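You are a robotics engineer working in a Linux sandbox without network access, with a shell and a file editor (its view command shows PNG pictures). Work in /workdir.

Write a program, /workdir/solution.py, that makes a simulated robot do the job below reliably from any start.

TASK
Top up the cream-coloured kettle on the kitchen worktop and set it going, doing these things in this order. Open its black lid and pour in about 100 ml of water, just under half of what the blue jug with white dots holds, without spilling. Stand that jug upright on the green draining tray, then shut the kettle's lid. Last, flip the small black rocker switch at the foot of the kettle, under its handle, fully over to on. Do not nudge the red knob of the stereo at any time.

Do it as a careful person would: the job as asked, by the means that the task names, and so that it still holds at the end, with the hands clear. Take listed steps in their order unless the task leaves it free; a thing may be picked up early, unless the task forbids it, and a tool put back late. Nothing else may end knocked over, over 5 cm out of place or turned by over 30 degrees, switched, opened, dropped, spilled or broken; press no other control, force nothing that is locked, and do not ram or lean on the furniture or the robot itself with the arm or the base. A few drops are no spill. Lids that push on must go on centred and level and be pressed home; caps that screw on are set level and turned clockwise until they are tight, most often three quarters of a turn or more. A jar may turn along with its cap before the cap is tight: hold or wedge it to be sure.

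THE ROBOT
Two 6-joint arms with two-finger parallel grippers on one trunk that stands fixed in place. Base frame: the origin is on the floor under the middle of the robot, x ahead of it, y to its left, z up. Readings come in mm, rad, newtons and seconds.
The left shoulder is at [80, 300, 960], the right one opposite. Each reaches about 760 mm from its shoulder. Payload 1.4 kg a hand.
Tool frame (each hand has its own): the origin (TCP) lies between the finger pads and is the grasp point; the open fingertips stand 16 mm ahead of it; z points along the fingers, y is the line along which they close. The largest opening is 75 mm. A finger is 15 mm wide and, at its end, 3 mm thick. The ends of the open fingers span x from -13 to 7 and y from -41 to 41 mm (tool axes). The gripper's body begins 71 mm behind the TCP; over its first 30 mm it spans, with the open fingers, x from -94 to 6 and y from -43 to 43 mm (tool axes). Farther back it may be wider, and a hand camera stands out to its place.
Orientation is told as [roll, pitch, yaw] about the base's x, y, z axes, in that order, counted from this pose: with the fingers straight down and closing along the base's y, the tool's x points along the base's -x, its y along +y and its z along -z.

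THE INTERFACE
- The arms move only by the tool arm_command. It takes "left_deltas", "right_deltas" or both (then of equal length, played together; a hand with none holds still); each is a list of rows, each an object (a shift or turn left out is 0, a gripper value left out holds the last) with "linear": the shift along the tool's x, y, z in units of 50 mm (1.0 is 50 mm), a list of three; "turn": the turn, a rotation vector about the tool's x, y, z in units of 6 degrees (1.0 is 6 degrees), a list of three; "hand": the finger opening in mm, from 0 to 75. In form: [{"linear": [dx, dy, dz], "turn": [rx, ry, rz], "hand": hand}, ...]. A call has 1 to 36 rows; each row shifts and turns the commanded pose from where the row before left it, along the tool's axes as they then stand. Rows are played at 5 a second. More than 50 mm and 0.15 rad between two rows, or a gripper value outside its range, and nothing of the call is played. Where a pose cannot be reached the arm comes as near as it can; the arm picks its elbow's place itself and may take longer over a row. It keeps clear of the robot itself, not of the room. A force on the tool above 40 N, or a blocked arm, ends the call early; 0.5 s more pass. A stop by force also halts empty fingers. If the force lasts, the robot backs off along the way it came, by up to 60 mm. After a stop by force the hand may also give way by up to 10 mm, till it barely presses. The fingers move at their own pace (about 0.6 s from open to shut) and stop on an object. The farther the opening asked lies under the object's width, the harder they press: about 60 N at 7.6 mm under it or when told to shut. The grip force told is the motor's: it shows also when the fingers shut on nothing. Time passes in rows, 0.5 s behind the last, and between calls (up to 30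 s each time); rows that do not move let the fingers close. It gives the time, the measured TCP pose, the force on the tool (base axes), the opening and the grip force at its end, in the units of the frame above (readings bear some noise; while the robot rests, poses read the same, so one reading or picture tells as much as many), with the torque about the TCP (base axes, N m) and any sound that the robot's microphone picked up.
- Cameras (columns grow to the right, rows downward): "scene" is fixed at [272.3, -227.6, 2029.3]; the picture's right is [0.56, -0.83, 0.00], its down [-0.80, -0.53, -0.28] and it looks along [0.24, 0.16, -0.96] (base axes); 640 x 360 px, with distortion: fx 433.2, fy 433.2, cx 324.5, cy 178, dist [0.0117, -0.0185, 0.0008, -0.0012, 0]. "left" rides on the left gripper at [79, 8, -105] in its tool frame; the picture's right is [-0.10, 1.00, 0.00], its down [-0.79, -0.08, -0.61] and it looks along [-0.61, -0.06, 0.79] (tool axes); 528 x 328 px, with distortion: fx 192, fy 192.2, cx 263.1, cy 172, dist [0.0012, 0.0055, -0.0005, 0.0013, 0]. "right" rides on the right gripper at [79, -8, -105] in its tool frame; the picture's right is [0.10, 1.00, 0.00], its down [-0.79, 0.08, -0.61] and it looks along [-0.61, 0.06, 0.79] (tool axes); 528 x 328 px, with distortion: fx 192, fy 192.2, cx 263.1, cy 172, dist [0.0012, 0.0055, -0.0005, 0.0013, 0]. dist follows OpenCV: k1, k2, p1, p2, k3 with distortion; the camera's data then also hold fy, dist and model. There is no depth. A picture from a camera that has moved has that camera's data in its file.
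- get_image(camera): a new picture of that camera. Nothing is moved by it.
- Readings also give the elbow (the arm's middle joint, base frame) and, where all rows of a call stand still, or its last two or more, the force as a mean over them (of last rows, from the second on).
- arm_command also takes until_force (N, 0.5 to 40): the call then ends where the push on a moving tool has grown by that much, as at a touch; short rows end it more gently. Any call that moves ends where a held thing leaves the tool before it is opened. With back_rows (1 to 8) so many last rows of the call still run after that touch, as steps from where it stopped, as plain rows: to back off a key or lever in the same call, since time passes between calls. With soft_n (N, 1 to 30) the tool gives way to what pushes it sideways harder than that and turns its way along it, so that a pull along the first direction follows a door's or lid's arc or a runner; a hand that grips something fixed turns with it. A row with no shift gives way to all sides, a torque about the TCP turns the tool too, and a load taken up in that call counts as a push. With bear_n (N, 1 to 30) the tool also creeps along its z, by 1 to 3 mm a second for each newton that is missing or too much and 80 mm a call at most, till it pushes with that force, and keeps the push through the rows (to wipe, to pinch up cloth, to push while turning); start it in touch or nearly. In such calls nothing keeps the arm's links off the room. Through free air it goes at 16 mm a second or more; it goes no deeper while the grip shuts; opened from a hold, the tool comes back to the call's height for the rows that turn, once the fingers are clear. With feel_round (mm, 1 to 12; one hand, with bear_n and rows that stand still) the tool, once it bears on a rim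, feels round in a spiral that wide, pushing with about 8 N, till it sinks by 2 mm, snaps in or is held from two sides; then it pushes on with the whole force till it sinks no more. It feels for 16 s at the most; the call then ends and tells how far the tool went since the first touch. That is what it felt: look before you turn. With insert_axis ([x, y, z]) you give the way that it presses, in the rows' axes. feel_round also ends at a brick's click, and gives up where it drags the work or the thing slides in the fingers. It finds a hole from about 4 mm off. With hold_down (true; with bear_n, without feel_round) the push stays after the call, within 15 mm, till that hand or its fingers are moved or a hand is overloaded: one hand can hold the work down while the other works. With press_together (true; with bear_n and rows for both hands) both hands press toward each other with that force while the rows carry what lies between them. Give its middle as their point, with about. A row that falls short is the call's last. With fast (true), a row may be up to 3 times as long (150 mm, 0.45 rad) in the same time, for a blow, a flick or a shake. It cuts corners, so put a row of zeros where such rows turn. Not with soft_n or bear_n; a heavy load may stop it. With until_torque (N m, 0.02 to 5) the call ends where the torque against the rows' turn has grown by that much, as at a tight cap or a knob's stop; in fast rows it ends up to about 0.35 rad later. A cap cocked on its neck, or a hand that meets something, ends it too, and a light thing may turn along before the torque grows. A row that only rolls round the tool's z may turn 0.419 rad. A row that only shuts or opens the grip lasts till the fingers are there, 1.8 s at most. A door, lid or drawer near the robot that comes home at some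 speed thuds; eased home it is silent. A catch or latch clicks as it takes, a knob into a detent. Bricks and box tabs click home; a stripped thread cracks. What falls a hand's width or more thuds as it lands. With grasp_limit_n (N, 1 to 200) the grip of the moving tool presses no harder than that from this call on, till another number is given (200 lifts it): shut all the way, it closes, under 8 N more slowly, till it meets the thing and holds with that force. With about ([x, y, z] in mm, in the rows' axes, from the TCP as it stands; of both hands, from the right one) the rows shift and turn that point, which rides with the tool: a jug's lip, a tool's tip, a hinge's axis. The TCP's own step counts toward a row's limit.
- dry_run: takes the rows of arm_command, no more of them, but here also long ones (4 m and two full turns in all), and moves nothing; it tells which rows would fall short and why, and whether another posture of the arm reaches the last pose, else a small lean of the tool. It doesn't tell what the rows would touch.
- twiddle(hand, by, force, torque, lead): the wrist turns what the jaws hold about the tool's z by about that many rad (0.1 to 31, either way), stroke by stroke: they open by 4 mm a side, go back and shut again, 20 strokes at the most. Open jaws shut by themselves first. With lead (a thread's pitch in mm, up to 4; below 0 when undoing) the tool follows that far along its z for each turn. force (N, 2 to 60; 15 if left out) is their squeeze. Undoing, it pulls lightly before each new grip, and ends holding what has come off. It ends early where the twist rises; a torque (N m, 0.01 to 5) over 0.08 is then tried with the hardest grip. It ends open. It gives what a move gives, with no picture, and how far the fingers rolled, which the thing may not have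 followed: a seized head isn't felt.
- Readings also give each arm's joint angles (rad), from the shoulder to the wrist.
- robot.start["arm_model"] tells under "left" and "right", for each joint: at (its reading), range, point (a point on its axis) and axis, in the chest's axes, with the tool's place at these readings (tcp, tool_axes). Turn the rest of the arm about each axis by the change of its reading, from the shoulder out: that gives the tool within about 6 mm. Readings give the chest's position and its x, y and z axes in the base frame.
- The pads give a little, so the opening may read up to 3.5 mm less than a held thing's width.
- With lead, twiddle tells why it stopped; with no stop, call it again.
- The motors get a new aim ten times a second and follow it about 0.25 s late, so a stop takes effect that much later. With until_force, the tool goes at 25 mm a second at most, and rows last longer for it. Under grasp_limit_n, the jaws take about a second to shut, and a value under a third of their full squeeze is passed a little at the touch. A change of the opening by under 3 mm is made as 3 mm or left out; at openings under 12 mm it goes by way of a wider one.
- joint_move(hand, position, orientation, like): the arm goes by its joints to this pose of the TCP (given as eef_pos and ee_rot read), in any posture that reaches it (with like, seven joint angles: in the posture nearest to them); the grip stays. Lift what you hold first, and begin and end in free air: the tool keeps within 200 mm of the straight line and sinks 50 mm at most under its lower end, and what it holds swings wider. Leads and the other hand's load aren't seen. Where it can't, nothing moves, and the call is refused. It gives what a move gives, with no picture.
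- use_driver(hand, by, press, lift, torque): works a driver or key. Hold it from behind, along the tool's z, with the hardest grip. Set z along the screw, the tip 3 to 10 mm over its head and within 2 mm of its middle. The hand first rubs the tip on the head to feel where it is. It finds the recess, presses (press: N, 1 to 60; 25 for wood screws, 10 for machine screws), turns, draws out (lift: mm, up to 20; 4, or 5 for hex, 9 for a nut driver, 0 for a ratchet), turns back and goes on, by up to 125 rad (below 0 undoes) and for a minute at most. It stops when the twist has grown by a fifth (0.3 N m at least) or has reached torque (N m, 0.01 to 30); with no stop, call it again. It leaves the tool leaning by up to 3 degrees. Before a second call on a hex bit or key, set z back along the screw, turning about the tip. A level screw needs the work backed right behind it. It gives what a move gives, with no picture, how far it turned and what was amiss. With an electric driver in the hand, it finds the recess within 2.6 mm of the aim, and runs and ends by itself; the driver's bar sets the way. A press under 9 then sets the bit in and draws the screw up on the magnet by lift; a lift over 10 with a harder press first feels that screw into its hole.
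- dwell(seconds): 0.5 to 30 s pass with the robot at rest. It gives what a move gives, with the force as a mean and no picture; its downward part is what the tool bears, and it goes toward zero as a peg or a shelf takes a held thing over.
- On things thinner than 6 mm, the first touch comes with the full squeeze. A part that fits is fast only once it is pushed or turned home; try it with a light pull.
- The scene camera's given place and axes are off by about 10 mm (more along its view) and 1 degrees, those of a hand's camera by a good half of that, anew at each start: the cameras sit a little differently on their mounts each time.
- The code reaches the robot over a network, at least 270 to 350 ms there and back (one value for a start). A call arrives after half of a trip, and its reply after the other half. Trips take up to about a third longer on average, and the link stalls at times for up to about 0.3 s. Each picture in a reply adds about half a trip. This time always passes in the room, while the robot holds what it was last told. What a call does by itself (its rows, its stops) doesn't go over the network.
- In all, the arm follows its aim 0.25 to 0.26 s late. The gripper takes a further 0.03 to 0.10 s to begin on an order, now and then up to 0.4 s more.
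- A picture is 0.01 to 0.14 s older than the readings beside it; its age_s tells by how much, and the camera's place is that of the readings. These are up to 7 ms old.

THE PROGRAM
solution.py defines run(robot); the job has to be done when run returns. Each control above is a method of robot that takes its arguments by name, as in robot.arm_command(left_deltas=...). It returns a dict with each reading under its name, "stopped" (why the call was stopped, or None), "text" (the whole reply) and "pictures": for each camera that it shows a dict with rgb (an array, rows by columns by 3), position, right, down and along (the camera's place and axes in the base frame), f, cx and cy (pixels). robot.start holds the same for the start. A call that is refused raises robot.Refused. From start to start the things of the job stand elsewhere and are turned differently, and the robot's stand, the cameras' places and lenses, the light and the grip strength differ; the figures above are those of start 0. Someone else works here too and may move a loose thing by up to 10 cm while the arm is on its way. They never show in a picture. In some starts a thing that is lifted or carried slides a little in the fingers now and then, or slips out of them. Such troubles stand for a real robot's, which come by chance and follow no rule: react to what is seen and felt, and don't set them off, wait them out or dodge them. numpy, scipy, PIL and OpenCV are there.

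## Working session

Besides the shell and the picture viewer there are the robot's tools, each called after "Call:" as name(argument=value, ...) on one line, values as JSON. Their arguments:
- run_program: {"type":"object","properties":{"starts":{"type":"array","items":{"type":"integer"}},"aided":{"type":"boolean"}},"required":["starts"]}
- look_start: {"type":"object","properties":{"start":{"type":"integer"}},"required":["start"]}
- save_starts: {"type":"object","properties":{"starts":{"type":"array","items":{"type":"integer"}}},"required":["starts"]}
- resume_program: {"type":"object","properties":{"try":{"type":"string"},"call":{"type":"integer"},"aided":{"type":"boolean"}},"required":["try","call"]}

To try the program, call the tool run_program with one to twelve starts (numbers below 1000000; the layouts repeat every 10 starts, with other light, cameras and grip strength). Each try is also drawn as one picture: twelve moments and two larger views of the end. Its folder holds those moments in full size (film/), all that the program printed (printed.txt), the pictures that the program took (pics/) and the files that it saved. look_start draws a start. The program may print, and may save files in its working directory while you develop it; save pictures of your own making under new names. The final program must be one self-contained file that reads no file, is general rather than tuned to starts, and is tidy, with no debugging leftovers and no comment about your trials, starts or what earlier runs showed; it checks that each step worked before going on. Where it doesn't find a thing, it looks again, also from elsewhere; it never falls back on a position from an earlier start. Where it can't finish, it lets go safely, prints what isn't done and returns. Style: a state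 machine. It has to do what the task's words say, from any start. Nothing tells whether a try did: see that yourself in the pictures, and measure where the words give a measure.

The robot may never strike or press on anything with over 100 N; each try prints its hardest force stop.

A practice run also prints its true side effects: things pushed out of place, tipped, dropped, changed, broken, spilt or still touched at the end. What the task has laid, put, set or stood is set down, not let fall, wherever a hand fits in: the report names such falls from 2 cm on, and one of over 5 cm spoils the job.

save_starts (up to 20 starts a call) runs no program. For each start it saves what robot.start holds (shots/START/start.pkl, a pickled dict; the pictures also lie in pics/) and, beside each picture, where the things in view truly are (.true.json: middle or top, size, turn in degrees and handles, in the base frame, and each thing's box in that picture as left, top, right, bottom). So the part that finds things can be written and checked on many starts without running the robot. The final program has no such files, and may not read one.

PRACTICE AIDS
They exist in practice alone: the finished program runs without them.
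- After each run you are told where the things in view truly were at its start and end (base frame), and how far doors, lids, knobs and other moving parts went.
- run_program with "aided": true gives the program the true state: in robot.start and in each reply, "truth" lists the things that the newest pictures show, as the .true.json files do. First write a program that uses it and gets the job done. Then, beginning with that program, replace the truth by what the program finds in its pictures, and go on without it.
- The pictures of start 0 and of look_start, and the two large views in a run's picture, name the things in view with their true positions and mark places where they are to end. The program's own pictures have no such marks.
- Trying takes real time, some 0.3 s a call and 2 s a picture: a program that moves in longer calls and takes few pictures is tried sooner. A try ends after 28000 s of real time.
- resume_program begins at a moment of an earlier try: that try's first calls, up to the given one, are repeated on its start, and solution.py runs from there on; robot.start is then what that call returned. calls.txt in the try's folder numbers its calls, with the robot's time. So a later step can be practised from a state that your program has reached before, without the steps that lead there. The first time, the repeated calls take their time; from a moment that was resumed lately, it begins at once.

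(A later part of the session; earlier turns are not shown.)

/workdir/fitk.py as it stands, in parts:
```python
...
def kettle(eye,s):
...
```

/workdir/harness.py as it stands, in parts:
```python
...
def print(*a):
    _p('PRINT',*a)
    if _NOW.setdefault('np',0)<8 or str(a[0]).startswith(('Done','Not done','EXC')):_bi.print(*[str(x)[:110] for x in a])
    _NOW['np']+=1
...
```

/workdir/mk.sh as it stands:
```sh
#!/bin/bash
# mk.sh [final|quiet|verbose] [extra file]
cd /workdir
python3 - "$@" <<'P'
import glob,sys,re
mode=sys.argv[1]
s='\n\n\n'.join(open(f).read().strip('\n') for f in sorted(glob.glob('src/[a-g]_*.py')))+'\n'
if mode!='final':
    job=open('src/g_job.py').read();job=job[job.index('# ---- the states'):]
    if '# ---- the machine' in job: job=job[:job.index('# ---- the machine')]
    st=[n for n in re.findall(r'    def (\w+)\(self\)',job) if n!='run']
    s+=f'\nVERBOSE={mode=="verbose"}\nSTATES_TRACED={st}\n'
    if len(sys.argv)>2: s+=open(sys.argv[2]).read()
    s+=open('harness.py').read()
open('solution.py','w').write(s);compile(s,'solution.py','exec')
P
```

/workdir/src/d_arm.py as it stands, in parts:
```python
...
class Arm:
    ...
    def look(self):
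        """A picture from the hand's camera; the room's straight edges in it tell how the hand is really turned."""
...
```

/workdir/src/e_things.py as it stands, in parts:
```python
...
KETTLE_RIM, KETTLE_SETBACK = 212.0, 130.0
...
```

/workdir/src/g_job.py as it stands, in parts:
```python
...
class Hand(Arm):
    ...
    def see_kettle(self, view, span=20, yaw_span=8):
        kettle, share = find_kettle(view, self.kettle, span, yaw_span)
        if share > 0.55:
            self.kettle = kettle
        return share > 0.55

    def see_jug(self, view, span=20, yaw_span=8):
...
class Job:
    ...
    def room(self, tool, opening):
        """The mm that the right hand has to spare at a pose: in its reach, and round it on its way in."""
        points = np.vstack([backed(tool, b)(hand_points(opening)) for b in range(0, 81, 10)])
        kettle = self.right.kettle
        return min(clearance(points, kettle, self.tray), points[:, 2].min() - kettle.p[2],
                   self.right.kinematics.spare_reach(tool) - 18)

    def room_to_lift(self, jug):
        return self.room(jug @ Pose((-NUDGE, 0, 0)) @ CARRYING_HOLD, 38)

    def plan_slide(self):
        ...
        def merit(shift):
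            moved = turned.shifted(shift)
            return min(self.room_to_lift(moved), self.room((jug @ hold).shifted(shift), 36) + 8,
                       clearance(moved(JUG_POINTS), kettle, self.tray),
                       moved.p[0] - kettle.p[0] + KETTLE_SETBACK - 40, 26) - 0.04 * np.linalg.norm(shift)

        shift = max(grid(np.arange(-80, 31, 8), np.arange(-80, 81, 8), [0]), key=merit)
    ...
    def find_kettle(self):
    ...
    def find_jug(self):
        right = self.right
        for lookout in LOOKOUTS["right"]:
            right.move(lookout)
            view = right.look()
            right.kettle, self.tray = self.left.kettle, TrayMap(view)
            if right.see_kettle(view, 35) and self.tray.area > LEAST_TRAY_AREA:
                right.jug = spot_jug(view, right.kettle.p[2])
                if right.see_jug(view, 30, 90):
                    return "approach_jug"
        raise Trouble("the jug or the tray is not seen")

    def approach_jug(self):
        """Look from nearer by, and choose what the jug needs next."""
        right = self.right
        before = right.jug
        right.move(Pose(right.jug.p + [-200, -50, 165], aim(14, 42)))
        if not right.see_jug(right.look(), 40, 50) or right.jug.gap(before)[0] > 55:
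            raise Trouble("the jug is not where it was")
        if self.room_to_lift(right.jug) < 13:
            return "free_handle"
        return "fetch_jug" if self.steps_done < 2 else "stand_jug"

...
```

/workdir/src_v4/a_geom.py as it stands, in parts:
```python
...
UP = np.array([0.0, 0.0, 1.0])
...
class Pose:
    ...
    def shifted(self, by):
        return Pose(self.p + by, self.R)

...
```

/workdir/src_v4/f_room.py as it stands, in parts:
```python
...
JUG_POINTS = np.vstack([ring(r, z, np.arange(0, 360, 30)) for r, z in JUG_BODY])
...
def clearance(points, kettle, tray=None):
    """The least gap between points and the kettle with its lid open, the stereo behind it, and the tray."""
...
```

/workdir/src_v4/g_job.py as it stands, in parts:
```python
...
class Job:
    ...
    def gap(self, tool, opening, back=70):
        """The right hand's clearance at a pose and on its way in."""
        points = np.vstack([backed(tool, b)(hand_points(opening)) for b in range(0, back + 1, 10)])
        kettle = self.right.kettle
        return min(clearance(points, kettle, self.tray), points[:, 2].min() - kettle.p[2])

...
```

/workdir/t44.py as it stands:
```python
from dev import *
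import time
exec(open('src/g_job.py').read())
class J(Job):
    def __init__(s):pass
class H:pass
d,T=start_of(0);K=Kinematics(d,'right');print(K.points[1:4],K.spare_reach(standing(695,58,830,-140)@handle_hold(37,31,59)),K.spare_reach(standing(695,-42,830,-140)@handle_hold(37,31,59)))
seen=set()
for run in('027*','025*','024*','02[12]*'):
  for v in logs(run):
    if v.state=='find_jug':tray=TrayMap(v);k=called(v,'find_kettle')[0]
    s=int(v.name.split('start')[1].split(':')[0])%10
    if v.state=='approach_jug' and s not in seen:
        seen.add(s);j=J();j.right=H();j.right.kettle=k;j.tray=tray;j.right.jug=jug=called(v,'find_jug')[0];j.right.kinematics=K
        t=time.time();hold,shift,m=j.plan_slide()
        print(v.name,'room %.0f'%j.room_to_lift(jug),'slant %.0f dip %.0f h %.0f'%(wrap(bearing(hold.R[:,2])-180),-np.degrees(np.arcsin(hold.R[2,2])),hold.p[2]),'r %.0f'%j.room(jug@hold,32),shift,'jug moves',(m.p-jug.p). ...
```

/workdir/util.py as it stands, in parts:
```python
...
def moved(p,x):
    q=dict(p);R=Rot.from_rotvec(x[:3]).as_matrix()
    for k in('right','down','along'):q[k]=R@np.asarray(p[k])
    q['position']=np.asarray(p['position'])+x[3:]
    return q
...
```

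```bash
cd /workdir && python3 - <<'P'
p='src/g_job.py';s=open(p).read()
s=s.replace('''            return min(self.room_to_lift(moved), self.room((jug @ hold).shifted(shift), 36) + 8,
                       clearance(moved(JUG_POINTS), kettle, self.tray),
                       moved.p[0] - kettle.p[0] + KETTLE_SETBACK - 40, 26) - 0.04 * np.linalg.norm(shift)
''','''            swept = np.vstack([moved(JUG_POINTS) - part * shift for part in (0, 0.2, 0.4)])
            return min(self.room_to_lift(moved), self.room((jug @ hold).shifted(shift), 36) + 12,
                       clearance(swept, kettle, self.tray), moved.p[0] - kettle.p[0] + KETTLE_SETBACK - 40,
                       20) - 0.1 * np.linalg.norm(shift)
''')
s=s.replace('''        kettle = self.right.kettle
        return min(clearance(points, kettle, self.tray), points''','''        kettle = self.right.kettle.shifted((self.right.jug.p - self.right.kettle.p) * UP)
        return min(clearance(points, kettle, self.tray), points''')
s=s.replace('''        if not right.see_jug(right.look(), 40, 50) or right.jug.gap(before)[0] > 55:''','''        view = right.look()
        right.see_kettle(view, 15)
        if not right.see_jug(view, 40, 50) or right.jug.gap(before)[0] > 55:''')
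open(p,'w').write(s)
s=open('t44.py').read()
s=s.replace("'02[12]*'","'026*'").replace("seen.add(s);","k0=k;k,sh=find_kettle(v,k,15,8);print((k.p-k0.p).round(),'%.2f'%sh,end=' ');seen.add(s);").replace("%10\n","\n").replace(";print(K.points",";(K.points")
open('t44.py','w').write(s)
P
python3 t44.py
```

```text
[-1.  4. -5.] 0.72 027_start31:5 room -42 slant 45 dip 28 h 64 r 25 [-16. -56.   0.] jug moves [-35.  -8.   0.] yaw -138 lift 17 spare 40 jugclear 34 dz 2 4.7s
[ 5.  4. -5.] 0.73 027_start33:5 room 10 slant 35 dip 32 h 64 r 24 [ 16. -16.   0.] jug moves [ 4. 23.  0.] yaw -146 lift 22 spare 49 jugclear 45 dz 3 3.2s
[ -1.   6. -12.] 0.67 027_start37:5 room -30 slant 0 dip 24 h 64 r 16 [-48. -24.   0.] jug moves [-48. -24.   0.] yaw -176 lift 22 spare 45 jugclear 20 dz 4 4.1s
[ -5.   6. -10.] 0.69 027_start38:5 room -44 slant 35 dip 36 h 64 r 14 [-24. -32.   0.] jug moves [-36.   7.   0.] yaw -147 lift 16 spare 39 jugclear 26 dz 4 4.8s
[ 4.  9. -7.] 0.72 025_start20:5 room 10 slant 35 dip 28 h 64 r 25 [  8. -24.   0.] jug moves [-4. 15.  0.] yaw -147 lift 21 spare 46 jugclear 38 dz 5 4.6s
[-5.  4. -7.] 0.69 025_start21:5 room -44 slant 45 dip 28 h 64 r 23 [-24. -48.   0.] jug moves [-43.   0.   0.] yaw -138 lift 20 spare 43 jugclear 27 dz 2 4.3s
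[ 0. -2.  5.] 0.70 025_start22:5 room -42 slant 35 dip 28 h 64 r 21 [-32. -32.   0.] jug moves [-44.   7.   0.] yaw -147 lift 21 spare 45 jugclear 23 dz 1 4.2s
[3. 2. 5.] 0.78 025_start24:5 room -19 slant 45 dip 28 h 64 r 24 [-16. -32.   0.] jug moves [-34.  17.   0.] yaw -139 lift 20 spare 43 jugclear 22 dz 3 4.2s
[ 2.  7. -5.] 0.75 024_start3:5 room 9 slant 45 dip 36 h 64 r 24 [  0. -32.   0.] jug moves [-19.  16.   0.] yaw -138 lift 22 spare 57 jugclear 31 dz 4 4.7s
[ 0.  4. -1.] 0.72 024_start6:5 room -8 slant -25 dip 32 h 64 r 35 [-24.  -8.   0.] jug moves [-14. -35.   0.] yaw -170 lift 22 spare 45 jugclear 35 dz 3 4.9s
[-5.  3. -8.] 0.65 024_start7:5 room -28 slant 0 dip 24 h 64 r 15 [-48. -16.   0.] jug moves [-48. -16.   0.] yaw -177 lift 20 spare 43 jugclear 25 dz 2 4.8s
[ -3.  11. -11.] 0.69 024_start8:5 room -45 slant 35 dip 36 h 64 r 14 [-32. -32.   0.] jug moves [-44.   7.   0.] yaw -147 lift 16 spare 45 jugclear 19 dz 4 4.7s
```

```bash
cd /workdir && ./mk.sh quiet
```

```text
(no output)
```

Call:
run_program(starts=[31,37,38,36], aided=true)

```text
start 31: the program ran to its end; ended at 404 s after 181 calls; force stops 0; side effects: none; picture: runs/028_start31/film.png
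truly, at the start (base frame, mm): kettle lid middle [611.0, 217.0, 1045.0], turned to -0.0 degrees (shut 0.0, open 82.0); coffee bean jug middle [676.0, 40.0, 875.0], turned 180.0 degrees; kettle middle [610.0, 189.0, 944.0], turned -90.0 degrees; draining tray middle [705.0, -217.0, 842.0], turned 106.0 degrees; kettle switch middle [513.0, 165.0, 868.0], turned to -0.0 degrees (shut 0.0, open 14.0); stereo power knob middle [727.0, 355.0, 1020.0], turned to 0.0 degrees (shut 0.0, open 70.0); kettle base middle [610.0, 220.0, 841.0], turned -90.0 degrees; honey jar middle [560.0, 480.0, 883.0], turned -120.0 degrees; honey jar lid middle [560.0, 480.0, 936.0], turned -120.0 degrees; far kitchen drawer middle [657.0, -260.0, 725.0], slid to 0.0 (shut 0.0, open 343.0); low crate middle [585.0, 570.0, 915.0], turned -90.0 degrees; near cassette flap middle [731.0, 325.0, 911.0], turned to -0.0 degrees (shut 0.0, open 38.0); middle kitchen drawer middle [657.0, 160.0, 725.0], slid to 0.0 (shut 0.0, open 343.0); far cassette flap middle [731.0, 195.0, 911.0], turned to -0.0 degrees (shut 0.0, open 38.0); stereo volume knob middle [727.0, 260.0, 1020.0], turned to 0.0 degrees (shut 0.0, open 240.0); stereo tuning knob middle [727.0, 165.0, 1020.0], turned to 0.0 degrees (shut 0.0, open 270.0)
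truly, at the end (base frame, mm): kettle lid middle [612.0, 217.0, 1045.0], turned to -0.0 degrees (shut 0.0, open 82.0); coffee bean jug middle [689.0, -217.0, 879.0], turned 178.0 degrees; kettle middle [612.0, 189.0, 944.0], turned -90.0 degrees; draining tray middle [705.0, -217.0, 842.0], turned 106.0 degrees; kettle switch middle [516.0, 165.0, 859.0], turned to 14.0 degrees (shut 0.0, open 14.0); stereo power knob middle [727.0, 355.0, 1020.0], turned to 0.0 degrees (shut 0.0, open 70.0); honey jar lid middle [560.0, 480.0, 936.0], turned -120.0 degrees; honey jar middle [560.0, 480.0, 883.0], turned -120.0 degrees; kettle base middle [610.0, 220.0, 841.0], turned -90.0 degrees; low crate middle [585.0, 570.0, 915.0], turned -90.0 degrees; stereo volume knob middle [727.0, 260.0, 1020.0], turned to 0.0 degrees (shut 0.0, open 240.0); cream tub cap middle [610.0, 640.0, 957.0], turned -140.0 degrees; near cassette flap middle [731.0, 325.0, 911.0], turned to -0.0 degrees (shut 0.0, open 38.0); stereo tuning knob middle [727.0, 165.0, 1020.0], turned to 0.0 degrees (shut 0.0, open 270.0); cream tub middle [610.0, 640.0, 897.0], turned -140.0 degrees
truly, parts that move: kettle lid turns from 0 (shut) to 82 (open) degrees: -0 at the start, -0 to 82 on the way, -0 at the end; kettle switch turns from 0 (shut) to 14 (open) degrees: -0 at the start, -0 to 14 on the way, 14 at the end; stereo power knob turns from 0 (shut) to 70 (open) degrees: 0 at the start, 0 to 0 on the way, 0 at the end; far kitchen drawer slides from 0 (shut) to 343 (open) mm: 0 at the start, 0 to 0 on the way, 0 at the end; near cassette flap turns from 0 (shut) to 38 (open) degrees: -0 at the start, -0 to -0 on the way, -0 at the end; middle kitchen drawer slides from 0 (shut) to 343 (open)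 mm: 0 at the start, 0 to 0 on the way, 0 at the end; far cassette flap turns from 0 (shut) to 38 (open) degrees: -0 at the start, -0 to -0 on the way, -0 at the end; stereo volume knob turns from 0 (shut) to 240 (open) degrees: 0 at the start, 0 to 0 on the way, 0 at the end
Done.

start 37: the program ran to its end; ended at 420 s after 186 calls; force stops 0; side effects: none; picture: runs/028_start37/film.png
truly, at the start (base frame, mm): kettle lid middle [661.0, 117.0, 1045.0], turned to -0.0 degrees (shut 0.0, open 82.0); coffee bean jug middle [726.0, -60.0, 875.0], turned 180.0 degrees; kettle middle [660.0, 89.0, 944.0], turned -90.0 degrees; draining tray middle [694.0, -266.0, 842.0], turned -83.0 degrees; kettle switch middle [563.0, 65.0, 868.0], turned to -0.0 degrees (shut 0.0, open 14.0); stereo power knob middle [777.0, 255.0, 1020.0], turned to 0.0 degrees (shut 0.0, open 70.0); honey jar middle [610.0, 380.0, 883.0], turned -120.0 degrees; honey jar lid middle [610.0, 380.0, 936.0], turned -120.0 degrees; low crate middle [635.0, 470.0, 915.0], turned -90.0 degrees; kettle base middle [660.0, 120.0, 841.0], turned -90.0 degrees; far kitchen drawer middle [707.0, -360.0, 725.0], slid to 0.0 (shut 0.0, open 343.0); cream tub middle [660.0, 540.0, 897.0], turned -140.0 degrees; cream tub cap middle [660.0, 540.0, 957.0], turned -140.0 degrees; near cassette flap middle [781.0, 225.0, 911.0], turned to -0.0 degrees (shut 0.0, open 38.0); near kitchen drawer middle [707.0, 480.0, 725.0], slid to 0.0 (shut 0.0, open 343.0); middle kitchen drawer middle [707.0, 60.0, 725.0], slid to 0.0 (shut 0.0, open 343.0)
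truly, at the end (base frame, mm): kettle lid middle [662.0, 116.0, 1045.0], turned to -0.0 degrees (shut 0.0, open 82.0); coffee bean jug middle [682.0, -269.0, 879.0], turned 180.0 degrees; kettle middle [662.0, 88.0, 944.0], turned -89.0 degrees; draining tray middle [694.0, -266.0, 842.0], turned -82.0 degrees; kettle switch middle [567.0, 62.0, 859.0], turned to 14.0 degrees (shut 0.0, open 14.0); stereo power knob middle [777.0, 255.0, 1020.0], turned to 0.0 degrees (shut 0.0, open 70.0); honey jar lid middle [610.0, 380.0, 936.0], turned -120.0 degrees; honey jar middle [610.0, 380.0, 883.0], turned -120.0 degrees; low crate middle [635.0, 470.0, 915.0], turned -90.0 degrees; cream tub cap middle [660.0, 540.0, 957.0], turned -140.0 degrees; cream tub middle [660.0, 540.0, 897.0], turned -140.0 degrees; kettle base middle [660.0, 120.0, 841.0], turned -90.0 degrees
truly, parts that move: kettle lid turns from 0 (shut) to 82 (open) degrees: -0 at the start, -0 to 82 on the way, -0 at the end; kettle switch turns from 0 (shut) to 14 (open) degrees: -0 at the start, -0 to 14 on the way, 14 at the end; stereo power knob turns from 0 (shut) to 70 (open) degrees: 0 at the start, 0 to 0 on the way, 0 at the end; far kitchen drawer slides from 0 (shut) to 343 (open) mm: 0 at the start, 0 to 0 on the way, 0 at the end; near cassette flap turns from 0 (shut) to 38 (open) degrees: -0 at the start, -0 to -0 on the way, -0 at the end; near kitchen drawer slides from 0 (shut) to 343 (open) mm: 0 at the start, 0 to 0 on the way, 0 at the end; middle kitchen drawer slides from 0 (shut) to 343 (open) mm: 0 at the start, 0 to 0 on the way, 0 at the end; stereo volume knob turns from 0 (shut) to 240 (open) degrees: 0 at the start, 0 to 0 on the way, 0 at the end
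Done.

start 38: the program ran to its end; ended at 463 s after 211 calls; force stops 0; side effects: none; picture: runs/028_start38/film.png
truly, at the start (base frame, mm): kettle lid middle [611.0, 217.0, 1045.0], turned to -0.0 degrees (shut 0.0, open 82.0); coffee bean jug middle [676.0, 40.0, 875.0], turned 180.0 degrees; kettle middle [610.0, 189.0, 944.0], turned -90.0 degrees; draining tray middle [656.0, -185.0, 842.0], turned -97.0 degrees; kettle switch middle [513.0, 165.0, 868.0], turned to -0.0 degrees (shut 0.0, open 14.0); stereo power knob middle [727.0, 355.0, 1020.0], turned to 0.0 degrees (shut 0.0, open 70.0); kettle base middle [610.0, 220.0, 841.0], turned -90.0 degrees; honey jar middle [561.0, 481.0, 883.0], turned -120.0 degrees; honey jar lid middle [561.0, 481.0, 936.0], turned -120.0 degrees; far kitchen drawer middle [657.0, -260.0, 725.0], slid to 0.0 (shut 0.0, open 343.0); low crate middle [586.0, 571.0, 915.0], turned -90.0 degrees; near cassette flap middle [731.0, 325.0, 911.0], turned to -0.0 degrees (shut 0.0, open 38.0); middle kitchen drawer middle [657.0, 160.0, 725.0], slid to 0.0 (shut 0.0, open 343.0); far cassette flap middle [731.0, 195.0, 911.0], turned to -0.0 degrees (shut 0.0, open 38.0); stereo volume knob middle [727.0, 260.0, 1020.0], turned to 0.0 degrees (shut 0.0, open 240.0); stereo tuning knob middle [727.0, 165.0, 1020.0], turned to 0.0 degrees (shut 0.0, open 270.0)
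truly, at the end (base frame, mm): kettle lid middle [611.0, 217.0, 1045.0], turned to -0.0 degrees (shut 0.0, open 82.0); coffee bean jug middle [639.0, -186.0, 879.0], turned 179.0 degrees; kettle middle [610.0, 189.0, 944.0], turned -90.0 degrees; draining tray middle [656.0, -185.0, 842.0], turned -97.0 degrees; kettle switch middle [515.0, 167.0, 859.0], turned to 14.0 degrees (shut 0.0, open 14.0); stereo power knob middle [727.0, 355.0, 1020.0], turned to 0.0 degrees (shut 0.0, open 70.0); honey jar lid middle [561.0, 481.0, 936.0], turned -120.0 degrees; honey jar middle [561.0, 481.0, 883.0], turned -120.0 degrees; kettle base middle [610.0, 220.0, 841.0], turned -90.0 degrees; low crate middle [586.0, 571.0, 915.0], turned -90.0 degrees; stereo volume knob middle [727.0, 260.0, 1020.0], turned to 0.0 degrees (shut 0.0, open 240.0); cream tub cap middle [610.0, 640.0, 957.0], turned -140.0 degrees; near cassette flap middle [731.0, 325.0, 911.0], turned to -0.0 degrees (shut 0.0, open 38.0); stereo tuning knob middle [727.0, 165.0, 1020.0], turned to 0.0 degrees (shut 0.0, open 270.0)
truly, parts that move: kettle lid turns from 0 (shut) to 82 (open) degrees: -0 at the start, -0 to 82 on the way, -0 at the end; kettle switch turns from 0 (shut) to 14 (open) degrees: -0 at the start, -0 to 14 on the way, 14 at the end; stereo power knob turns from 0 (shut) to 70 (open) degrees: 0 at the start, 0 to 0 on the way, 0 at the end; far kitchen drawer slides from 0 (shut) to 343 (open) mm: 0 at the start, 0 to 0 on the way, 0 at the end; near cassette flap turns from 0 (shut) to 38 (open) degrees: -0 at the start, -0 to -0 on the way, -0 at the end; middle kitchen drawer slides from 0 (shut) to 343 (open) mm: 0 at the start, 0 to 0 on the way, 0 at the end; far cassette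 flap turns from 0 (shut) to 38 (open) degrees: -0 at the start, -0 to -0 on the way, -0 at the end; stereo volume knob turns from 0 (shut) to 240 (open) degrees: 0 at the start, 0 to 0 on the way, 0 at the end
In free_handle: the jug's handle is not free.
Done.

start 36: the program ran to its end; ended at 401 s after 179 calls; force stops 0; side effects: none; picture: runs/028_start36/film.png
truly, at the start (base frame, mm): kettle lid middle [611.0, 117.0, 1045.0], turned to -0.0 degrees (shut 0.0, open 82.0); coffee bean jug middle [716.0, -99.0, 875.0], turned -150.0 degrees; kettle middle [610.0, 89.0, 944.0], turned -90.0 degrees; draining tray middle [708.0, -321.0, 842.0], turned 93.0 degrees; kettle switch middle [513.0, 65.0, 868.0], turned to -0.0 degrees (shut 0.0, open 14.0); stereo power knob middle [727.0, 255.0, 1020.0], turned to 0.0 degrees (shut 0.0, open 70.0); honey jar middle [560.0, 380.0, 883.0], turned -120.0 degrees; honey jar lid middle [560.0, 380.0, 936.0], turned -120.0 degrees; far kitchen drawer middle [657.0, -360.0, 725.0], slid to 0.0 (shut 0.0, open 343.0); low crate middle [585.0, 470.0, 915.0], turned -90.0 degrees; kettle base middle [610.0, 120.0, 841.0], turned -90.0 degrees; cream tub middle [610.0, 540.0, 897.0], turned -140.0 degrees; cream tub cap middle [610.0, 540.0, 957.0], turned -140.0 degrees; near kitchen drawer middle [657.0, 480.0, 725.0], slid to 0.0 (shut 0.0, open 343.0); near cassette flap middle [731.0, 225.0, 911.0], turned to -0.0 degrees (shut 0.0, open 38.0)
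truly, at the end (base frame, mm): kettle lid middle [615.0, 113.0, 1045.0], turned to -0.0 degrees (shut 0.0, open 82.0); coffee bean jug middle [677.0, -333.0, 879.0], turned 179.0 degrees; kettle middle [612.0, 85.0, 944.0], turned -95.0 degrees; draining tray middle [708.0, -321.0, 842.0], turned 93.0 degrees; kettle switch middle [515.0, 70.0, 859.0], turned to 14.0 degrees (shut 0.0, open 14.0); stereo power knob middle [727.0, 255.0, 1020.0], turned to 0.0 degrees (shut 0.0, open 70.0); honey jar lid middle [560.0, 380.0, 936.0], turned -120.0 degrees; honey jar middle [560.0, 380.0, 883.0], turned -120.0 degrees; low crate middle [585.0, 470.0, 915.0], turned -90.0 degrees; cream tub cap middle [610.0, 540.0, 957.0], turned -140.0 degrees; cream tub middle [610.0, 540.0, 897.0], turned -140.0 degrees; kettle base middle [610.0, 120.0, 841.0], turned -90.0 degrees; stereo volume knob middle [727.0, 160.0, 1020.0], turned to 0.0 degrees (shut 0.0, open 240.0); near cassette flap middle [731.0, 225.0, 911.0], turned to -0.0 degrees (shut 0.0, open 38.0)
truly, parts that move: kettle lid turns from 0 (shut) to 82 (open) degrees: -0 at the start, -0 to 82 on the way, -0 at the end; kettle switch turns from 0 (shut) to 14 (open) degrees: -0 at the start, -0 to 14 on the way, 14 at the end; stereo power knob turns from 0 (shut) to 70 (open) degrees: 0 at the start, 0 to 0 on the way, 0 at the end; far kitchen drawer slides from 0 (shut) to 343 (open) mm: 0 at the start, 0 to 0 on the way, 0 at the end; near kitchen drawer slides from 0 (shut) to 343 (open) mm: 0 at the start, 0 to 0 on the way, 0 at the end; near cassette flap turns from 0 (shut) to 38 (open) degrees: -0 at the start, -0 to -0 on the way, -0 at the end; stereo volume knob turns from 0 (shut) to 240 (open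) degrees: 0 at the start, 0 to 0 on the way, 0 at the end; stereo tuning knob turns from 0 (shut) to 270 (open) degrees: 0 at the start, 0 to 0 on the way, 0 at the end
Done.
```

```bash
cd /workdir && ls && cat mk.sh && cat sm.sh && ./sm.sh 028 && wc -l src/*.py
```

```text
bundle.py
dev.py
e1.py
fitfing.py
fitj.py
fitk.py
fitl.py
harness.py
lib0.py
lib0b.py
mk.sh
mkcal.py
pics
rs.sh
runs
sheet.py
shots
sm.sh
solution.py
src
src_v1
src_v2
src_v3
src_v4
start0
t1.py
t10.py
t11.py
t12.py
t13.py
t14.py
t15.py
t16.py
t17.py
t18.py
t19.py
t2.py
t20.py
t21.py
t22.py
t23.py
t24.py
t25.py
t26.py
t27.py
t28.py
t29.py
t3.py
t30.py
t31.py
t32.py
t33.py
t34.py
t35.py
t36.py
t37.py
t38.py
t39.py
t4.py
t40.py
t41.py
t42.py
t43.py
t44.py
t5.py
t6.py
t7.py
t8.py
t9.py
tab.py
util.py
vis0.py
x_deep.py
x_hold.py
zz.py
#!/bin/bash
# mk.sh [final|quiet|verbose] [extra file]
cd /workdir
python3 - "$@" <<'P'
import glob,sys,re
mode=sys.argv[1]
s='\n\n\n'.join(open(f).read().strip('\n') for f in sorted(glob.glob('src/[a-g]_*.py')))+'\n'
if mode!='final':
    job=open('src/g_job.py').read();job=job[job.index('# ---- the states'):]
    if '# ---- the machine' in job: job=job[:job.index('# ---- the machine')]
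    st=[n for n in re.findall(r'    def (\w+)\(self\)',job) if n!='run']
    s+=f'\nVERBOSE={mode=="verbose"}\nSTATES_TRACED={st}\n'
    if len(sys.argv)>2: s+=open(sys.argv[2]).read()
    s+=open('harness.py').read()
open('solution.py','w').write(s);compile(s,'solution.py','exec')
P
#!/bin/bash
# compact summary of logs: sm.sh 024
for d in runs/$1_*; do echo "-- $d"; python3 - $d <<'P'
import sys,re
o=[]
for l in open(sys.argv[1]+'/log.txt'):
    l=l.strip()
    if l.startswith('=='):o.append('\n '*(l.split()[1] in('gauge','pour','stand_jug','find_kettle'))+l.split()[1]+l.split()[2])
    elif l.startswith('find_held_jug'):m=re.search(r'tilt (\S+)\), (\S+)\)(?:.*tilt (\d+))?',l);o.append(f'h{float(m[1]):.0f}/{m[3]}/{m[2]}')
    elif l.startswith('find_jug'):m=re.search(r'yaw (\S+) tilt \S+\), (\S+)\)(?:.*yaw (\S+) tilt)?',l);o.append(f'j{m[2]}'+(f'!y{(float(m[1])-float(m[3])+180)%360-180:.0f}' if m[3] and abs((float(m[1])-float(m[3])+180)%360-180)>4 else ''))
    elif l.startswith('find_kettle'):m=re.search(r'\), (\S+)\)',l);o.append(f'k{m[1]}') if float(m[1])<.65 else 0
    elif l.startswith('jug_from'):o.append('a'+re.search(r'\), (\S+)\)',l)[1])
    elif l.startswith('water'):o.append('w'+l.split('(')[1].replace(', ','/').strip(') '))
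    elif l.startswith('find_angle'):o.append('A'+l.split('(')[1].replace(', ','/').replace(')  TRUE ','='))
    elif l.startswith('shut'):o.append('g'+l.split()[1])
    elif l.startswith(('ML','TROUBLE','calls')):o.append(l)
    elif l.startswith('TEXT') and 'heard' not in l:o.append(l[:90])
print(*o)
P
done
-- runs/028_start31

 find_kettle#2 open_lid#4 A-1.00/0.55=-0.0 g22.9 A84.00/0.70=82.0 find_jug#20 j0.46!y-4 approach_jug#22 j0.78 free_handle#24 j0.64 g13.0 j0.66 fetch_jug#38 j0.75 g10.5 h1/1/0.80 h2/1/0.84 j0.76 
 gauge#59 j0.79 a0.83 w56.52/0.25 j0.66 a0.67 w56.49/0.23 ML (162.95, 162.95) 
 pour#69 j0.81 j0.67 g9.9 h1/1/0.77 h3/1/0.66 h38/38/0.85 h75/75/0.85 h75/75/0.79 h0/3/0.76 j0.77 
 gauge#110 j0.72 a0.72 w25.75/0.40 j0.73 a0.73 w26.66/0.37 ML (162.95, 61.92) 
 stand_jug#119 j0.82 g10.5 h1/1/0.75 h1/2/0.88 h0/3/0.88 j0.88 j0.95 shut_lid#150 A83.00/0.65=81.9 g23.2 A-1.00/0.55=-0.0 switch_on#166 A-1.00/0.87=0.0 g0.0 A12.00/0.69=14.0 calls 181 t 403.4 cpu 29.009588525
-- runs/028_start36

 find_kettle#2 open_lid#4 A-3.00/0.57=-0.0 g22.9 A87.00/0.61=81.8 find_jug#21 j0.62!y5 approach_jug#23 k0.63 j0.81 free_handle#25 k0.51 j0.55 g12.7 j0.80 fetch_jug#38 k0.49 j0.78 g10.4 h1/0/0.79 h1/1/0.82 j0.82 
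 gauge#59 j0.74 a0.82 w56.61/0.26 j0.68 a0.67 w55.65/0.22 ML (161.34, 161.34) 
 pour#69 j0.86 k0.60 j0.70 g9.9 h5/3/0.60 h1/0/0.63 h38/38/0.73 k0.61 h75/74/0.66 h76/75/0.65 h1/1/0.61 j0.53 
 gauge#111 j0.66 a0.66 w23.59/0.50 j0.64 a0.69 w23.11/0.38 ML (161.34, 53.58) 
 stand_jug#120 j0.80 g10.4 h1/0/0.70 h0/3/0.78 h1/4/0.79 j0.80 j0.88 shut_lid#148 A84.00/0.60=81.8 g23.1 A-1.00/0.54=-0.0 switch_on#164 A-2.00/0.85=0.0 g0.0 A11.00/0.60=14.0 calls 179 t 400.5 cpu 29.890997851
-- runs/028_start37

 find_kettle#2 open_lid#4 A-2.00/0.56=-0.0 g20.7 A84.00/0.68=82.0 find_jug#20 j0.62 approach_jug#22 j0.77 free_handle#24 j0.72 g11.9 j0.72 fetch_jug#37 k0.55 j0.76 g10.8 h1/0/0.88 h1/0/0.78 j0.78 
 gauge#58 j0.77 a0.76 w55.98/0.27 j0.76 a0.76 w56.56/0.27 ML (162.95, 162.95) 
 pour#71 j0.78 j0.64 g10.3 h5/1/0.69 h1/5/0.77 h37/38/0.79 h74/75/0.64 h75/76/0.66 h1/6/0.61 j0.76 
 gauge#110 j0.67 a0.69 w22.63/0.56 j0.68 a0.70 w23.16/0.48 ML (162.95, 51.92) 
 stand_jug#120 j0.82 g10.6 h1/0/0.78 h0/2/0.90 h0/2/0.90 j0.84 j0.91 shut_lid#149 A82.00/0.72=81.8 g22.7 A-2.00/0.58=-0.0 switch_on#167 A-1.00/0.93=0.0 g0.0 A12.00/0.80=14.0 calls 186 t 419.3 cpu 30.188170953
-- runs/028_start38

 find_kettle#2 open_lid#4 A-2.00/0.59=-0.0 g23.0 A81.00/0.61=82.0 find_jug#20 j0.50 approach_jug#22 j0.80 free_handle#24 j0.59 g13.7 j0.74 TROUBLE the jug's handle is not free 
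 find_kettle#40 open_lid#42 A82.00/0.51=82.0 find_jug#45 j0.39!y-72 j0.89 approach_jug#49 j0.81 free_handle#51 j0.83 g12.1 j0.76 fetch_jug#65 j0.85 g10.5 h2/1/0.86 h1/2/0.85 j0.82 
 gauge#87 j0.86 a0.86 w56.23/0.24 j0.73 a0.73 w56.22/0.25 ML (161.34, 161.34) 
 pour#98 j0.83 j0.69 g10.1 h2/1/0.76 h2/3/0.75 h39/39/0.84 h76/75/0.77 h76/75/0.80 h1/1/0.73 j0.67 
 gauge#136 j0.65 a0.64 w23.87/0.52 j0.72 a0.73 w25.10/0.44 ML (161.34, 56.91) 
 stand_jug#146 j0.85 g10.9 h1/1/0.77 h1/1/0.88 h0/3/0.90 j0.86 j0.89 shut_lid#177 A83.00/0.44=81.9 A81.00/0.49=81.9 g23.0 A0.00/0.57=-0.0 switch_on#196 A-4.00/0.89=0.0 g0.0 A13.00/0.73=14.0 calls 211 t 463.1 cpu 41.988648245
   96 src/a_geom.py
  222 src/b_view.py
   43 src/c_hand.py
  184 src/d_arm.py
  258 src/e_things.py
   45 src/f_room.py
  521 src/g_job.py
 1369 total
```

```bash
cd /workdir && cat src/a_geom.py src/b_view.py src/c_hand.py
```

```text
import itertools

import cv2
import numpy as np
from scipy.spatial.transform import Rotation

UP = np.array([0.0, 0.0, 1.0])
TOOL_DOWN = np.diag([-1.0, 1.0, -1.0])


# ------------------------------------------------------------------ geometry

def vec(*values):
    return np.array(values, float)


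def unit(v):
    return v / np.maximum(np.linalg.norm(v, axis=-1, keepdims=True), 1e-9)


def turn(rotvec):
    return cv2.Rodrigues(np.asarray(rotvec, float))[0]


def rotvec_of(matrix):
    return Rotation.from_matrix(matrix).as_rotvec()


def about(axis, degrees):
    return turn(np.radians(degrees) * np.asarray(axis, float))


def heading(degrees):
    return vec(np.cos(np.radians(degrees)), np.sin(np.radians(degrees)), 0)


def bearing(v):
    return np.degrees(np.arctan2(v[1], v[0]))


def wrap(degrees):
    return (degrees + 180) % 360 - 180


def aim(azimuth, dip, roll=0.0):
    """Tool axes with the fingers pointing along azimuth, dip degrees below level."""
    return about(UP, azimuth) @ about([0, 1, 0], dip - 90) @ TOOL_DOWN @ about(UP, roll)


def grid(*axes):
    return np.array(list(itertools.product(*axes)), float)


class Pose:
    """A rigid frame: pose(points) maps points out of it, a @ b chains two."""

    def __init__(self, p=(0, 0, 0), R=np.eye(3)):
        self.p, self.R = np.array(p, float), np.array(R, float)

    def __call__(self, points):
        return np.asarray(points, float) @ self.R.T + self.p

    def __matmul__(self, other):
        return Pose(self(other.p), self.R @ other.R)

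    def inv(self):
        return Pose(-self.R.T @ self.p, self.R.T)

    def shifted(self, by):
        return Pose(self.p + by, self.R)

    def turned(self, rotation, centre):
        return Pose(centre + rotation @ (self.p - centre), rotation @ self.R)

    def toward(self, other, part):
        return Pose(self.p + part * (other.p - self.p),
                    self.R @ turn(part * rotvec_of(self.R.T @ other.R)))

    def gap(self, other):
        """Distance in mm and angle in degrees to another pose."""
        return (np.linalg.norm(other.p - self.p),
                np.degrees(np.linalg.norm(rotvec_of(self.R.T @ other.R))))

    @property
    def yaw(self):
        return bearing(self.R[:, 0])

    @property
    def tilt(self):
        return np.degrees(np.arccos(np.clip(self.R[2, 2], -1, 1)))


def standing(x, y, z, yaw):
    return Pose((x, y, z), about(UP, yaw))


# ------------------------------------------------------------------ pictures

class View:
    """One picture, with the camera's pose and the pixels that the own hand leaves free."""

    def __init__(self, picture):
        self.rgb = picture["rgb"]
        self.height, self.width = self.rgb.shape[:2]
        u, _, v = np.linalg.svd(np.stack([picture[k] for k in ("right", "down", "along")], 1))
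        self.camera = Pose(picture["position"], u @ v)
        self.K = np.array([[picture["f"], 0, picture["cx"]],
                           [0, picture.get("fy", picture["f"]), picture["cy"]], [0, 0, 1.0]])
        self.dist = np.array(picture.get("dist", np.zeros(5)), float)
        self.free = np.ones((self.height, self.width), np.uint8)
        smooth = cv2.GaussianBlur(self.rgb.astype(np.float32), (0, 0), 0.7)
        colour = smooth / smooth.mean()
        self.light = np.sqrt(colour.mean(2))
        cast = np.median(((colour + 0.02) / (colour.mean(2, keepdims=True) + 0.02))[::4, ::4], axis=(0, 1))
        red, green, blue = np.moveaxis(colour / cast, 2, 0)
        self.blue = blue - red
        self.green = (2 * green - blue - red) / (2 * green + blue + red + 0.3)

    def project(self, points):
        c = (np.asarray(points, float) - self.camera.p) @ self.camera.R
        x, y = np.moveaxis(c[..., :2] / np.maximum(c[..., 2:], 1.0), -1, 0)
        k1, k2, p1, p2, k3 = self.dist
        r = np.minimum(x * x + y * y, 4.0)
        gain = 1 + r * (k1 + r * (k2 + r * k3))
        x, y = (x * gain + 2 * p1 * x * y + p2 * (r + 2 * x * x),
                y * gain + 2 * p2 * x * y + p1 * (r + 2 * y * y))
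        return np.stack([self.K[0, 0] * x + self.K[0, 2], self.K[1, 1] * y + self.K[1, 2]], -1)

    def rays(self, pixels):
        flat = cv2.undistortPoints(np.asarray(pixels, float).reshape(-1, 1, 2), self.K, self.dist)[:, 0]
        return unit(np.c_[flat, np.ones(len(flat))] @ self.camera.R.T)

    def sample(self, image, pixels, nearest=False):
        uv = np.clip(pixels, -99, 9999).astype(np.float32).reshape(len(pixels), -1, 2)
        out = cv2.remap(image, uv, None, cv2.INTER_NEAREST if nearest else cv2.INTER_LINEAR,
                        borderMode=cv2.BORDER_CONSTANT if nearest else cv2.BORDER_REPLICATE)
        return out.reshape(pixels.shape[:-1] + image.shape[2:])

    def shows(self, pixels):
        return self.sample(self.free, pixels, nearest=True) > 0

    def cover(self, points, margin=3):
        """Mark the convex hull of some points in space as hidden."""
        hull = cv2.convexHull(np.clip(self.project(points), -9999, 9999).round().astype(np.int32))
        cv2.fillConvexPoly(self.free, hull, 0)
        cv2.polylines(self.free, [hull], True, 0, 2 * margin + 1)


def room_tilt(view, tool_axes, spread):
    """The rotation that sets a camera square with the room's straight edges, and its doubt in degrees.

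    spread tells how far, in degrees about each tool axis, the camera may be off.
    """
    grey = np.clip(255 * view.light / np.percentile(view.light, 99), 0, 255).astype(np.uint8)
    found = cv2.createLineSegmentDetector().detect(grey)[0]
    ends = np.zeros((0, 2, 2)) if found is None else found.reshape(-1, 2, 2).astype(float)
    length = np.linalg.norm(ends[:, 0] - ends[:, 1], axis=1)
    ends, length = ends[length > 14], length[length > 14]
    if len(ends) < 10:
        return np.eye(3), 90.0
    on_tray = view.sample(cv2.dilate(view.green, np.ones((5, 5))), ends.mean(1)) > 0.12
    length = length * view.shows(ends.mean(1)) * ~on_tray + 1e-3
    a, b = view.rays(ends[:, 0]), view.rays(ends[:, 1])
    normal, middle = unit(np.cross(a, b)), unit(a + b)
    sigma = np.hypot(0.005, 0.35 / length)

    def misfit(axes):
        lever = np.sqrt(np.maximum(1 - (middle @ axes) ** 2, 0.02))
        return normal @ axes / lever, lever

    errors = grid(*(np.arange(-np.ceil(2.5 * s), 2.5 * s + 1) for s in spread))
    tries = Rotation.from_rotvec(np.radians(errors) @ tool_axes.T).as_matrix()
    least = np.abs(misfit(tries)[0]).min(2)
    support = (length * np.exp(-0.5 * (least / np.hypot(sigma, 0.012)) ** 2)).sum(1)
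    axes = tries[np.argmax(np.log(support + 1) - 0.04 * ((errors / spread) ** 2).sum(1))]
    rows = np.arange(len(ends))
    for _ in range(15):
        error, lever = misfit(axes)
        which = np.abs(error).argmin(1)
        error = error[rows, which]
        jacobian = np.cross(axes.T[which], normal) / lever[rows, which, None]
        weight = 1 / sigma ** 2 / (1 + (error / sigma / 1.5) ** 2) ** 2
        hessian = jacobian.T @ (jacobian * weight[:, None]) + 100 * np.eye(3)
        axes = turn(-np.linalg.solve(hessian, jacobian.T @ (weight * error))) @ axes
    return axes.T, np.degrees(np.sqrt(np.trace(np.linalg.inv(hessian))))


# ------------------------------------------------------------------ outlines and their fit

DARK, ANY, BRIGHT = 1, 0, -1    # how the inner side of an edge compares with the outer


def edge(points, inner, kind, seen=True):
    """Rows of an outline: point, next point along, a point on the inner side, kind, visible."""
    points = np.asarray(points, float)
    rows = np.empty((len(points), 11))
    rows[:, 0:3], rows[:, 3:6] = points, points + unit(np.gradient(points, axis=0))
    rows[:, 6:9], rows[:, 9], rows[:, 10] = inner, kind, seen
    return rows


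def placed(pose, rows):
    return np.c_[pose(rows[:, :9].reshape(-1, 3)).reshape(-1, 9), rows[:, 9:]]


def polyline(corners, count):
    corners = np.asarray(corners, float)
    at = np.linspace(0, len(corners) - 1, 2 * count + 1)[1::2]
    return np.stack([np.interp(at, np.arange(len(corners)), c) for c in corners.T], 1)


def ring(radius, z, degrees):
    a = np.radians(degrees)
    return np.stack(np.broadcast_arrays(radius * np.cos(a), radius * np.sin(a), z), -1)


def flanks(profile, count, eye, kind):
    """Both silhouettes of a turned shape with the given (radius, height) profile."""
    radius, z = polyline(profile, count).T
    cosine = (radius - np.gradient(radius, z) * (z - eye[2])) / max(np.hypot(eye[0], eye[1]), 1.0)
    half = np.degrees(np.arccos(np.clip(cosine, -0.99, 0.99)))
    return np.vstack([edge(ring(radius, z, bearing(eye) + side * half), ring(0, z, 0), kind, np.abs(cosine) < 0.9)
                      for side in (-1, 1)])


def tube(corners, radius, count, eye, kind):
    """Both silhouettes of a round bar."""
    middle = polyline(corners, count)
    across = np.cross(unit(np.gradient(middle, axis=0)), unit(middle - eye))
    return np.vstack([edge(middle + side * radius * unit(across), middle, kind,
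                           np.linalg.norm(across, axis=1) > 0.4) for side in (-1, 1)])


def silhouette(points, count, eye, kind):
    """The outline of a convex piece, given by points on it."""
    middle = points.mean(0)
    ahead = unit(middle - eye)
    side = unit(np.cross(ahead, [0.1, 0.2, 1]))
    flat = (points - eye) @ np.c_[side, np.cross(ahead, side)] / ((points - eye) @ ahead)[:, None]
    order = cv2.convexHull(flat.astype(np.float32), returnPoints=False)[:, 0]
    order = np.r_[order, order[0]]
    length = np.r_[0, np.cumsum(np.linalg.norm(np.diff(flat[order], axis=0), axis=1))]
    at = np.linspace(0, length[-1], count, endpoint=False)
    return edge(np.stack([np.interp(at, length, c) for c in points[order].T], 1), middle, kind)


def overlaps(rows, eye, profile, way):
    """Which rows lie behind (way 1) or in front of (way -1) a turned shape."""
    radius, z = np.array(profile, float).T
    ray = rows[:, None, :3] + way * unit(eye - rows[:, :3])[:, None] * np.arange(4, 200, 6.0)[:, None]
    return (np.hypot(ray[..., 0], ray[..., 1]) < np.interp(ray[..., 2], z, radius, 0, 0) - way).any(1)


def in_picture(view, rows):
    """Pixels and outward normals of an outline."""
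    pixel = view.project(rows[:, 0:3])
    normal = unit(view.project(rows[:, 3:6]) - pixel)[:, ::-1] * [1, -1]
    outward = np.sum(normal * (pixel - view.project(rows[:, 6:9])), 1)
    return pixel, normal * np.where(outward < 0, -1, 1)[:, None]


def find_edges(view, image, pixel, normal, kind, reach):
    """Offset and height of the best step in the image along each normal."""
    along = np.arange(-reach - 1, reach + 1.1, 0.5)
    line = pixel[:, None] + normal[:, None] * along[:, None]
    side = (normal[:, ::-1] * [1, -1])[:, None]
    profile = sum(view.sample(image, line + k * side) for k in (-1, 0, 1)) / 3
    step = profile[:, 4:] - profile[:, :-4]
    step = np.where(kind[:, None] == ANY, np.abs(step), kind[:, None] * step)
    along = along[2:-2]
    peak = (step[:, 1:-1] >= step[:, :-2]) & (step[:, 1:-1] >= step[:, 2:])
    merit = peak * np.sqrt(np.maximum(step[:, 1:-1], 0)) * np.exp(-0.7 * (along[1:-1] / reach) ** 2)
    i, best = np.arange(len(pixel)), merit.argmax(1) + 1
    before, top, after = step[i, best - 1], step[i, best], step[i, best + 1]
    offset = along[best] + 0.25 * np.clip((after - before) / np.maximum(2 * top - before - after, 1e-6), -1, 1)
    return offset, top * (merit.max(1) > 0)


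def search_outline(view, image, rows, shifts, contrast, blur):
    """The score of an outline under each of many shifts in space."""
    rows = rows[rows[:, 10] > 0]
    if not len(rows):
        return np.zeros(len(shifts))
    smooth = cv2.GaussianBlur(image, (0, 0), blur)
    normal = in_picture(view, rows)[1] * blur * 1.3
    pixel = view.project(rows[:, :3] + shifts[:, None])
    step = view.sample(smooth, pixel + normal) - view.sample(smooth, pixel - normal)
    step = np.where(rows[:, 9] == ANY, 0.5 * np.abs(step), rows[:, 9] * step)
    return (np.tanh(step / contrast) * view.shows(pixel)).sum(1)


def fit_outline(view, image, outline, start, sigma, contrast, reaches=(7, 5, 4, 3, 2, 2)):
    """Fit the numbers behind outline(numbers) to the image's edges.

    Returns the numbers, the share of the visible outline that lies on an edge, and their doubt.
    """
    start, sigma = np.array(start, float), np.array(sigma, float)
    move = np.zeros(len(start))
    for reach in reaches:
        numbers = start + sigma * move
        rows = outline(numbers)
        pixel, normal = in_picture(view, rows)
        visible = (rows[:, 10] > 0) & view.shows(pixel)
        offset, height = find_edges(view, image, pixel, normal, rows[:, 9], reach)
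        trust = visible * np.clip(height / contrast - 0.3, 0, 1)
        jacobian = np.stack([np.sum((view.project(outline(numbers + 0.01 * d)[:, :3]) - pixel) * normal, 1) / 0.01
                             for d in np.diag(sigma)], 1)
        change = np.zeros(len(start))
        for _ in range(6):
            error = offset - jacobian @ change
            weight = 2 * trust / (1 + (error / (0.35 * reach + 0.2)) ** 2) ** 2
            hessian = jacobian.T @ (jacobian * weight[:, None]) + np.eye(len(start))
            change = np.linalg.solve(hessian, jacobian.T @ (weight * offset) - move)
        move += change
    share = np.sum(trust * (np.abs(error) < 1.2)) / max(visible.sum(), 12)
    return start + sigma * move, share, sigma * np.sqrt(np.diag(np.linalg.inv(hessian)))


# ------------------------------------------------------------------ the hand's own shape and its camera

ROLL_AXIS = vec(-44, 0, 0)      # a point on the last joint's axis, in tool axes


def finger_outline(opening):
    """What a hand's camera sees of its finger ends, in tool axes."""
    half, rows = opening / 2, []
    for side in (-1, 1):
        flip = vec(1, side, 1)
        for corners, count, inward in (
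                ([(5.3, 2.5, 11.8), (5.3, 4, 2.8), (5.3, 5.5, -5.2), (5.3, 6.8, -12.2), (5.3, 13.2, -27.2),
                  (5.3, 20.4, -44.2)], 20, (0, -3, 0)),
                ([(-8.4, 0, 13.8), (-15.2, 0, 5.8), (-21.5, 0, -2.2), (-26.5, 0, -10.2), (-31.6, 0, -18.2)],
                 16, (3, 3, 0)),
                ([(4.3, -0.9, 13.8), (-8.4, 0, 13.8)], 5, (0, 3, 0)),
                ([(5.3, 0.3, 13.8), (5.3, 2.2, 13.8)], 4, (0, 0, -3))):
            points = (polyline(corners, count) + [0, half, 0]) * flip
            rows.append(edge(points, points + flip * inward, DARK))
    return np.vstack(rows)


def hand_hulls(opening):
    """The fingers and their rail as convex pieces, in tool axes."""
    finger = [(6, 0, 15), (-9, 0, 15), (6, 3, 15), (-9, 3, 15), (6, 0, -65), (-80, 0, -65), (-80, 0, -52),
              (6, 27, -65), (6, 25, -50), (-80, 27, -55)]
    return [grid((-94, 7), (-45, 45), (-60, -72))] + [
        (np.array(finger) + [0, opening / 2, 0]) * [1, side, 1] for side in (-1, 1)]


def calibrate_mount(view, opening):
    """Where a hand's camera really sits, from its picture of the fingers; the view is in tool axes."""
    rows, steps = finger_outline(opening), np.arange(-18, 18.1, 2)
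    shifts = grid(steps, steps, steps)
    score = search_outline(view, view.light, rows, shifts, 0.15, 1.5) - 0.005 * (shifts ** 2).sum(1)

    def error(n):
        return Pose(n[:3]) @ Pose().turned(turn(np.radians(n[3:])), view.camera.p)

    numbers, share, _ = fit_outline(view, view.light, lambda n: placed(error(n), rows),
                                    np.r_[shifts[score.argmax()], 0, 0, 0], [5, 5, 5, 0.3, 0.3, 0.3], 0.08,
                                    (4, 3, 2, 2))
    return error(numbers).inv() @ view.camera, share
```

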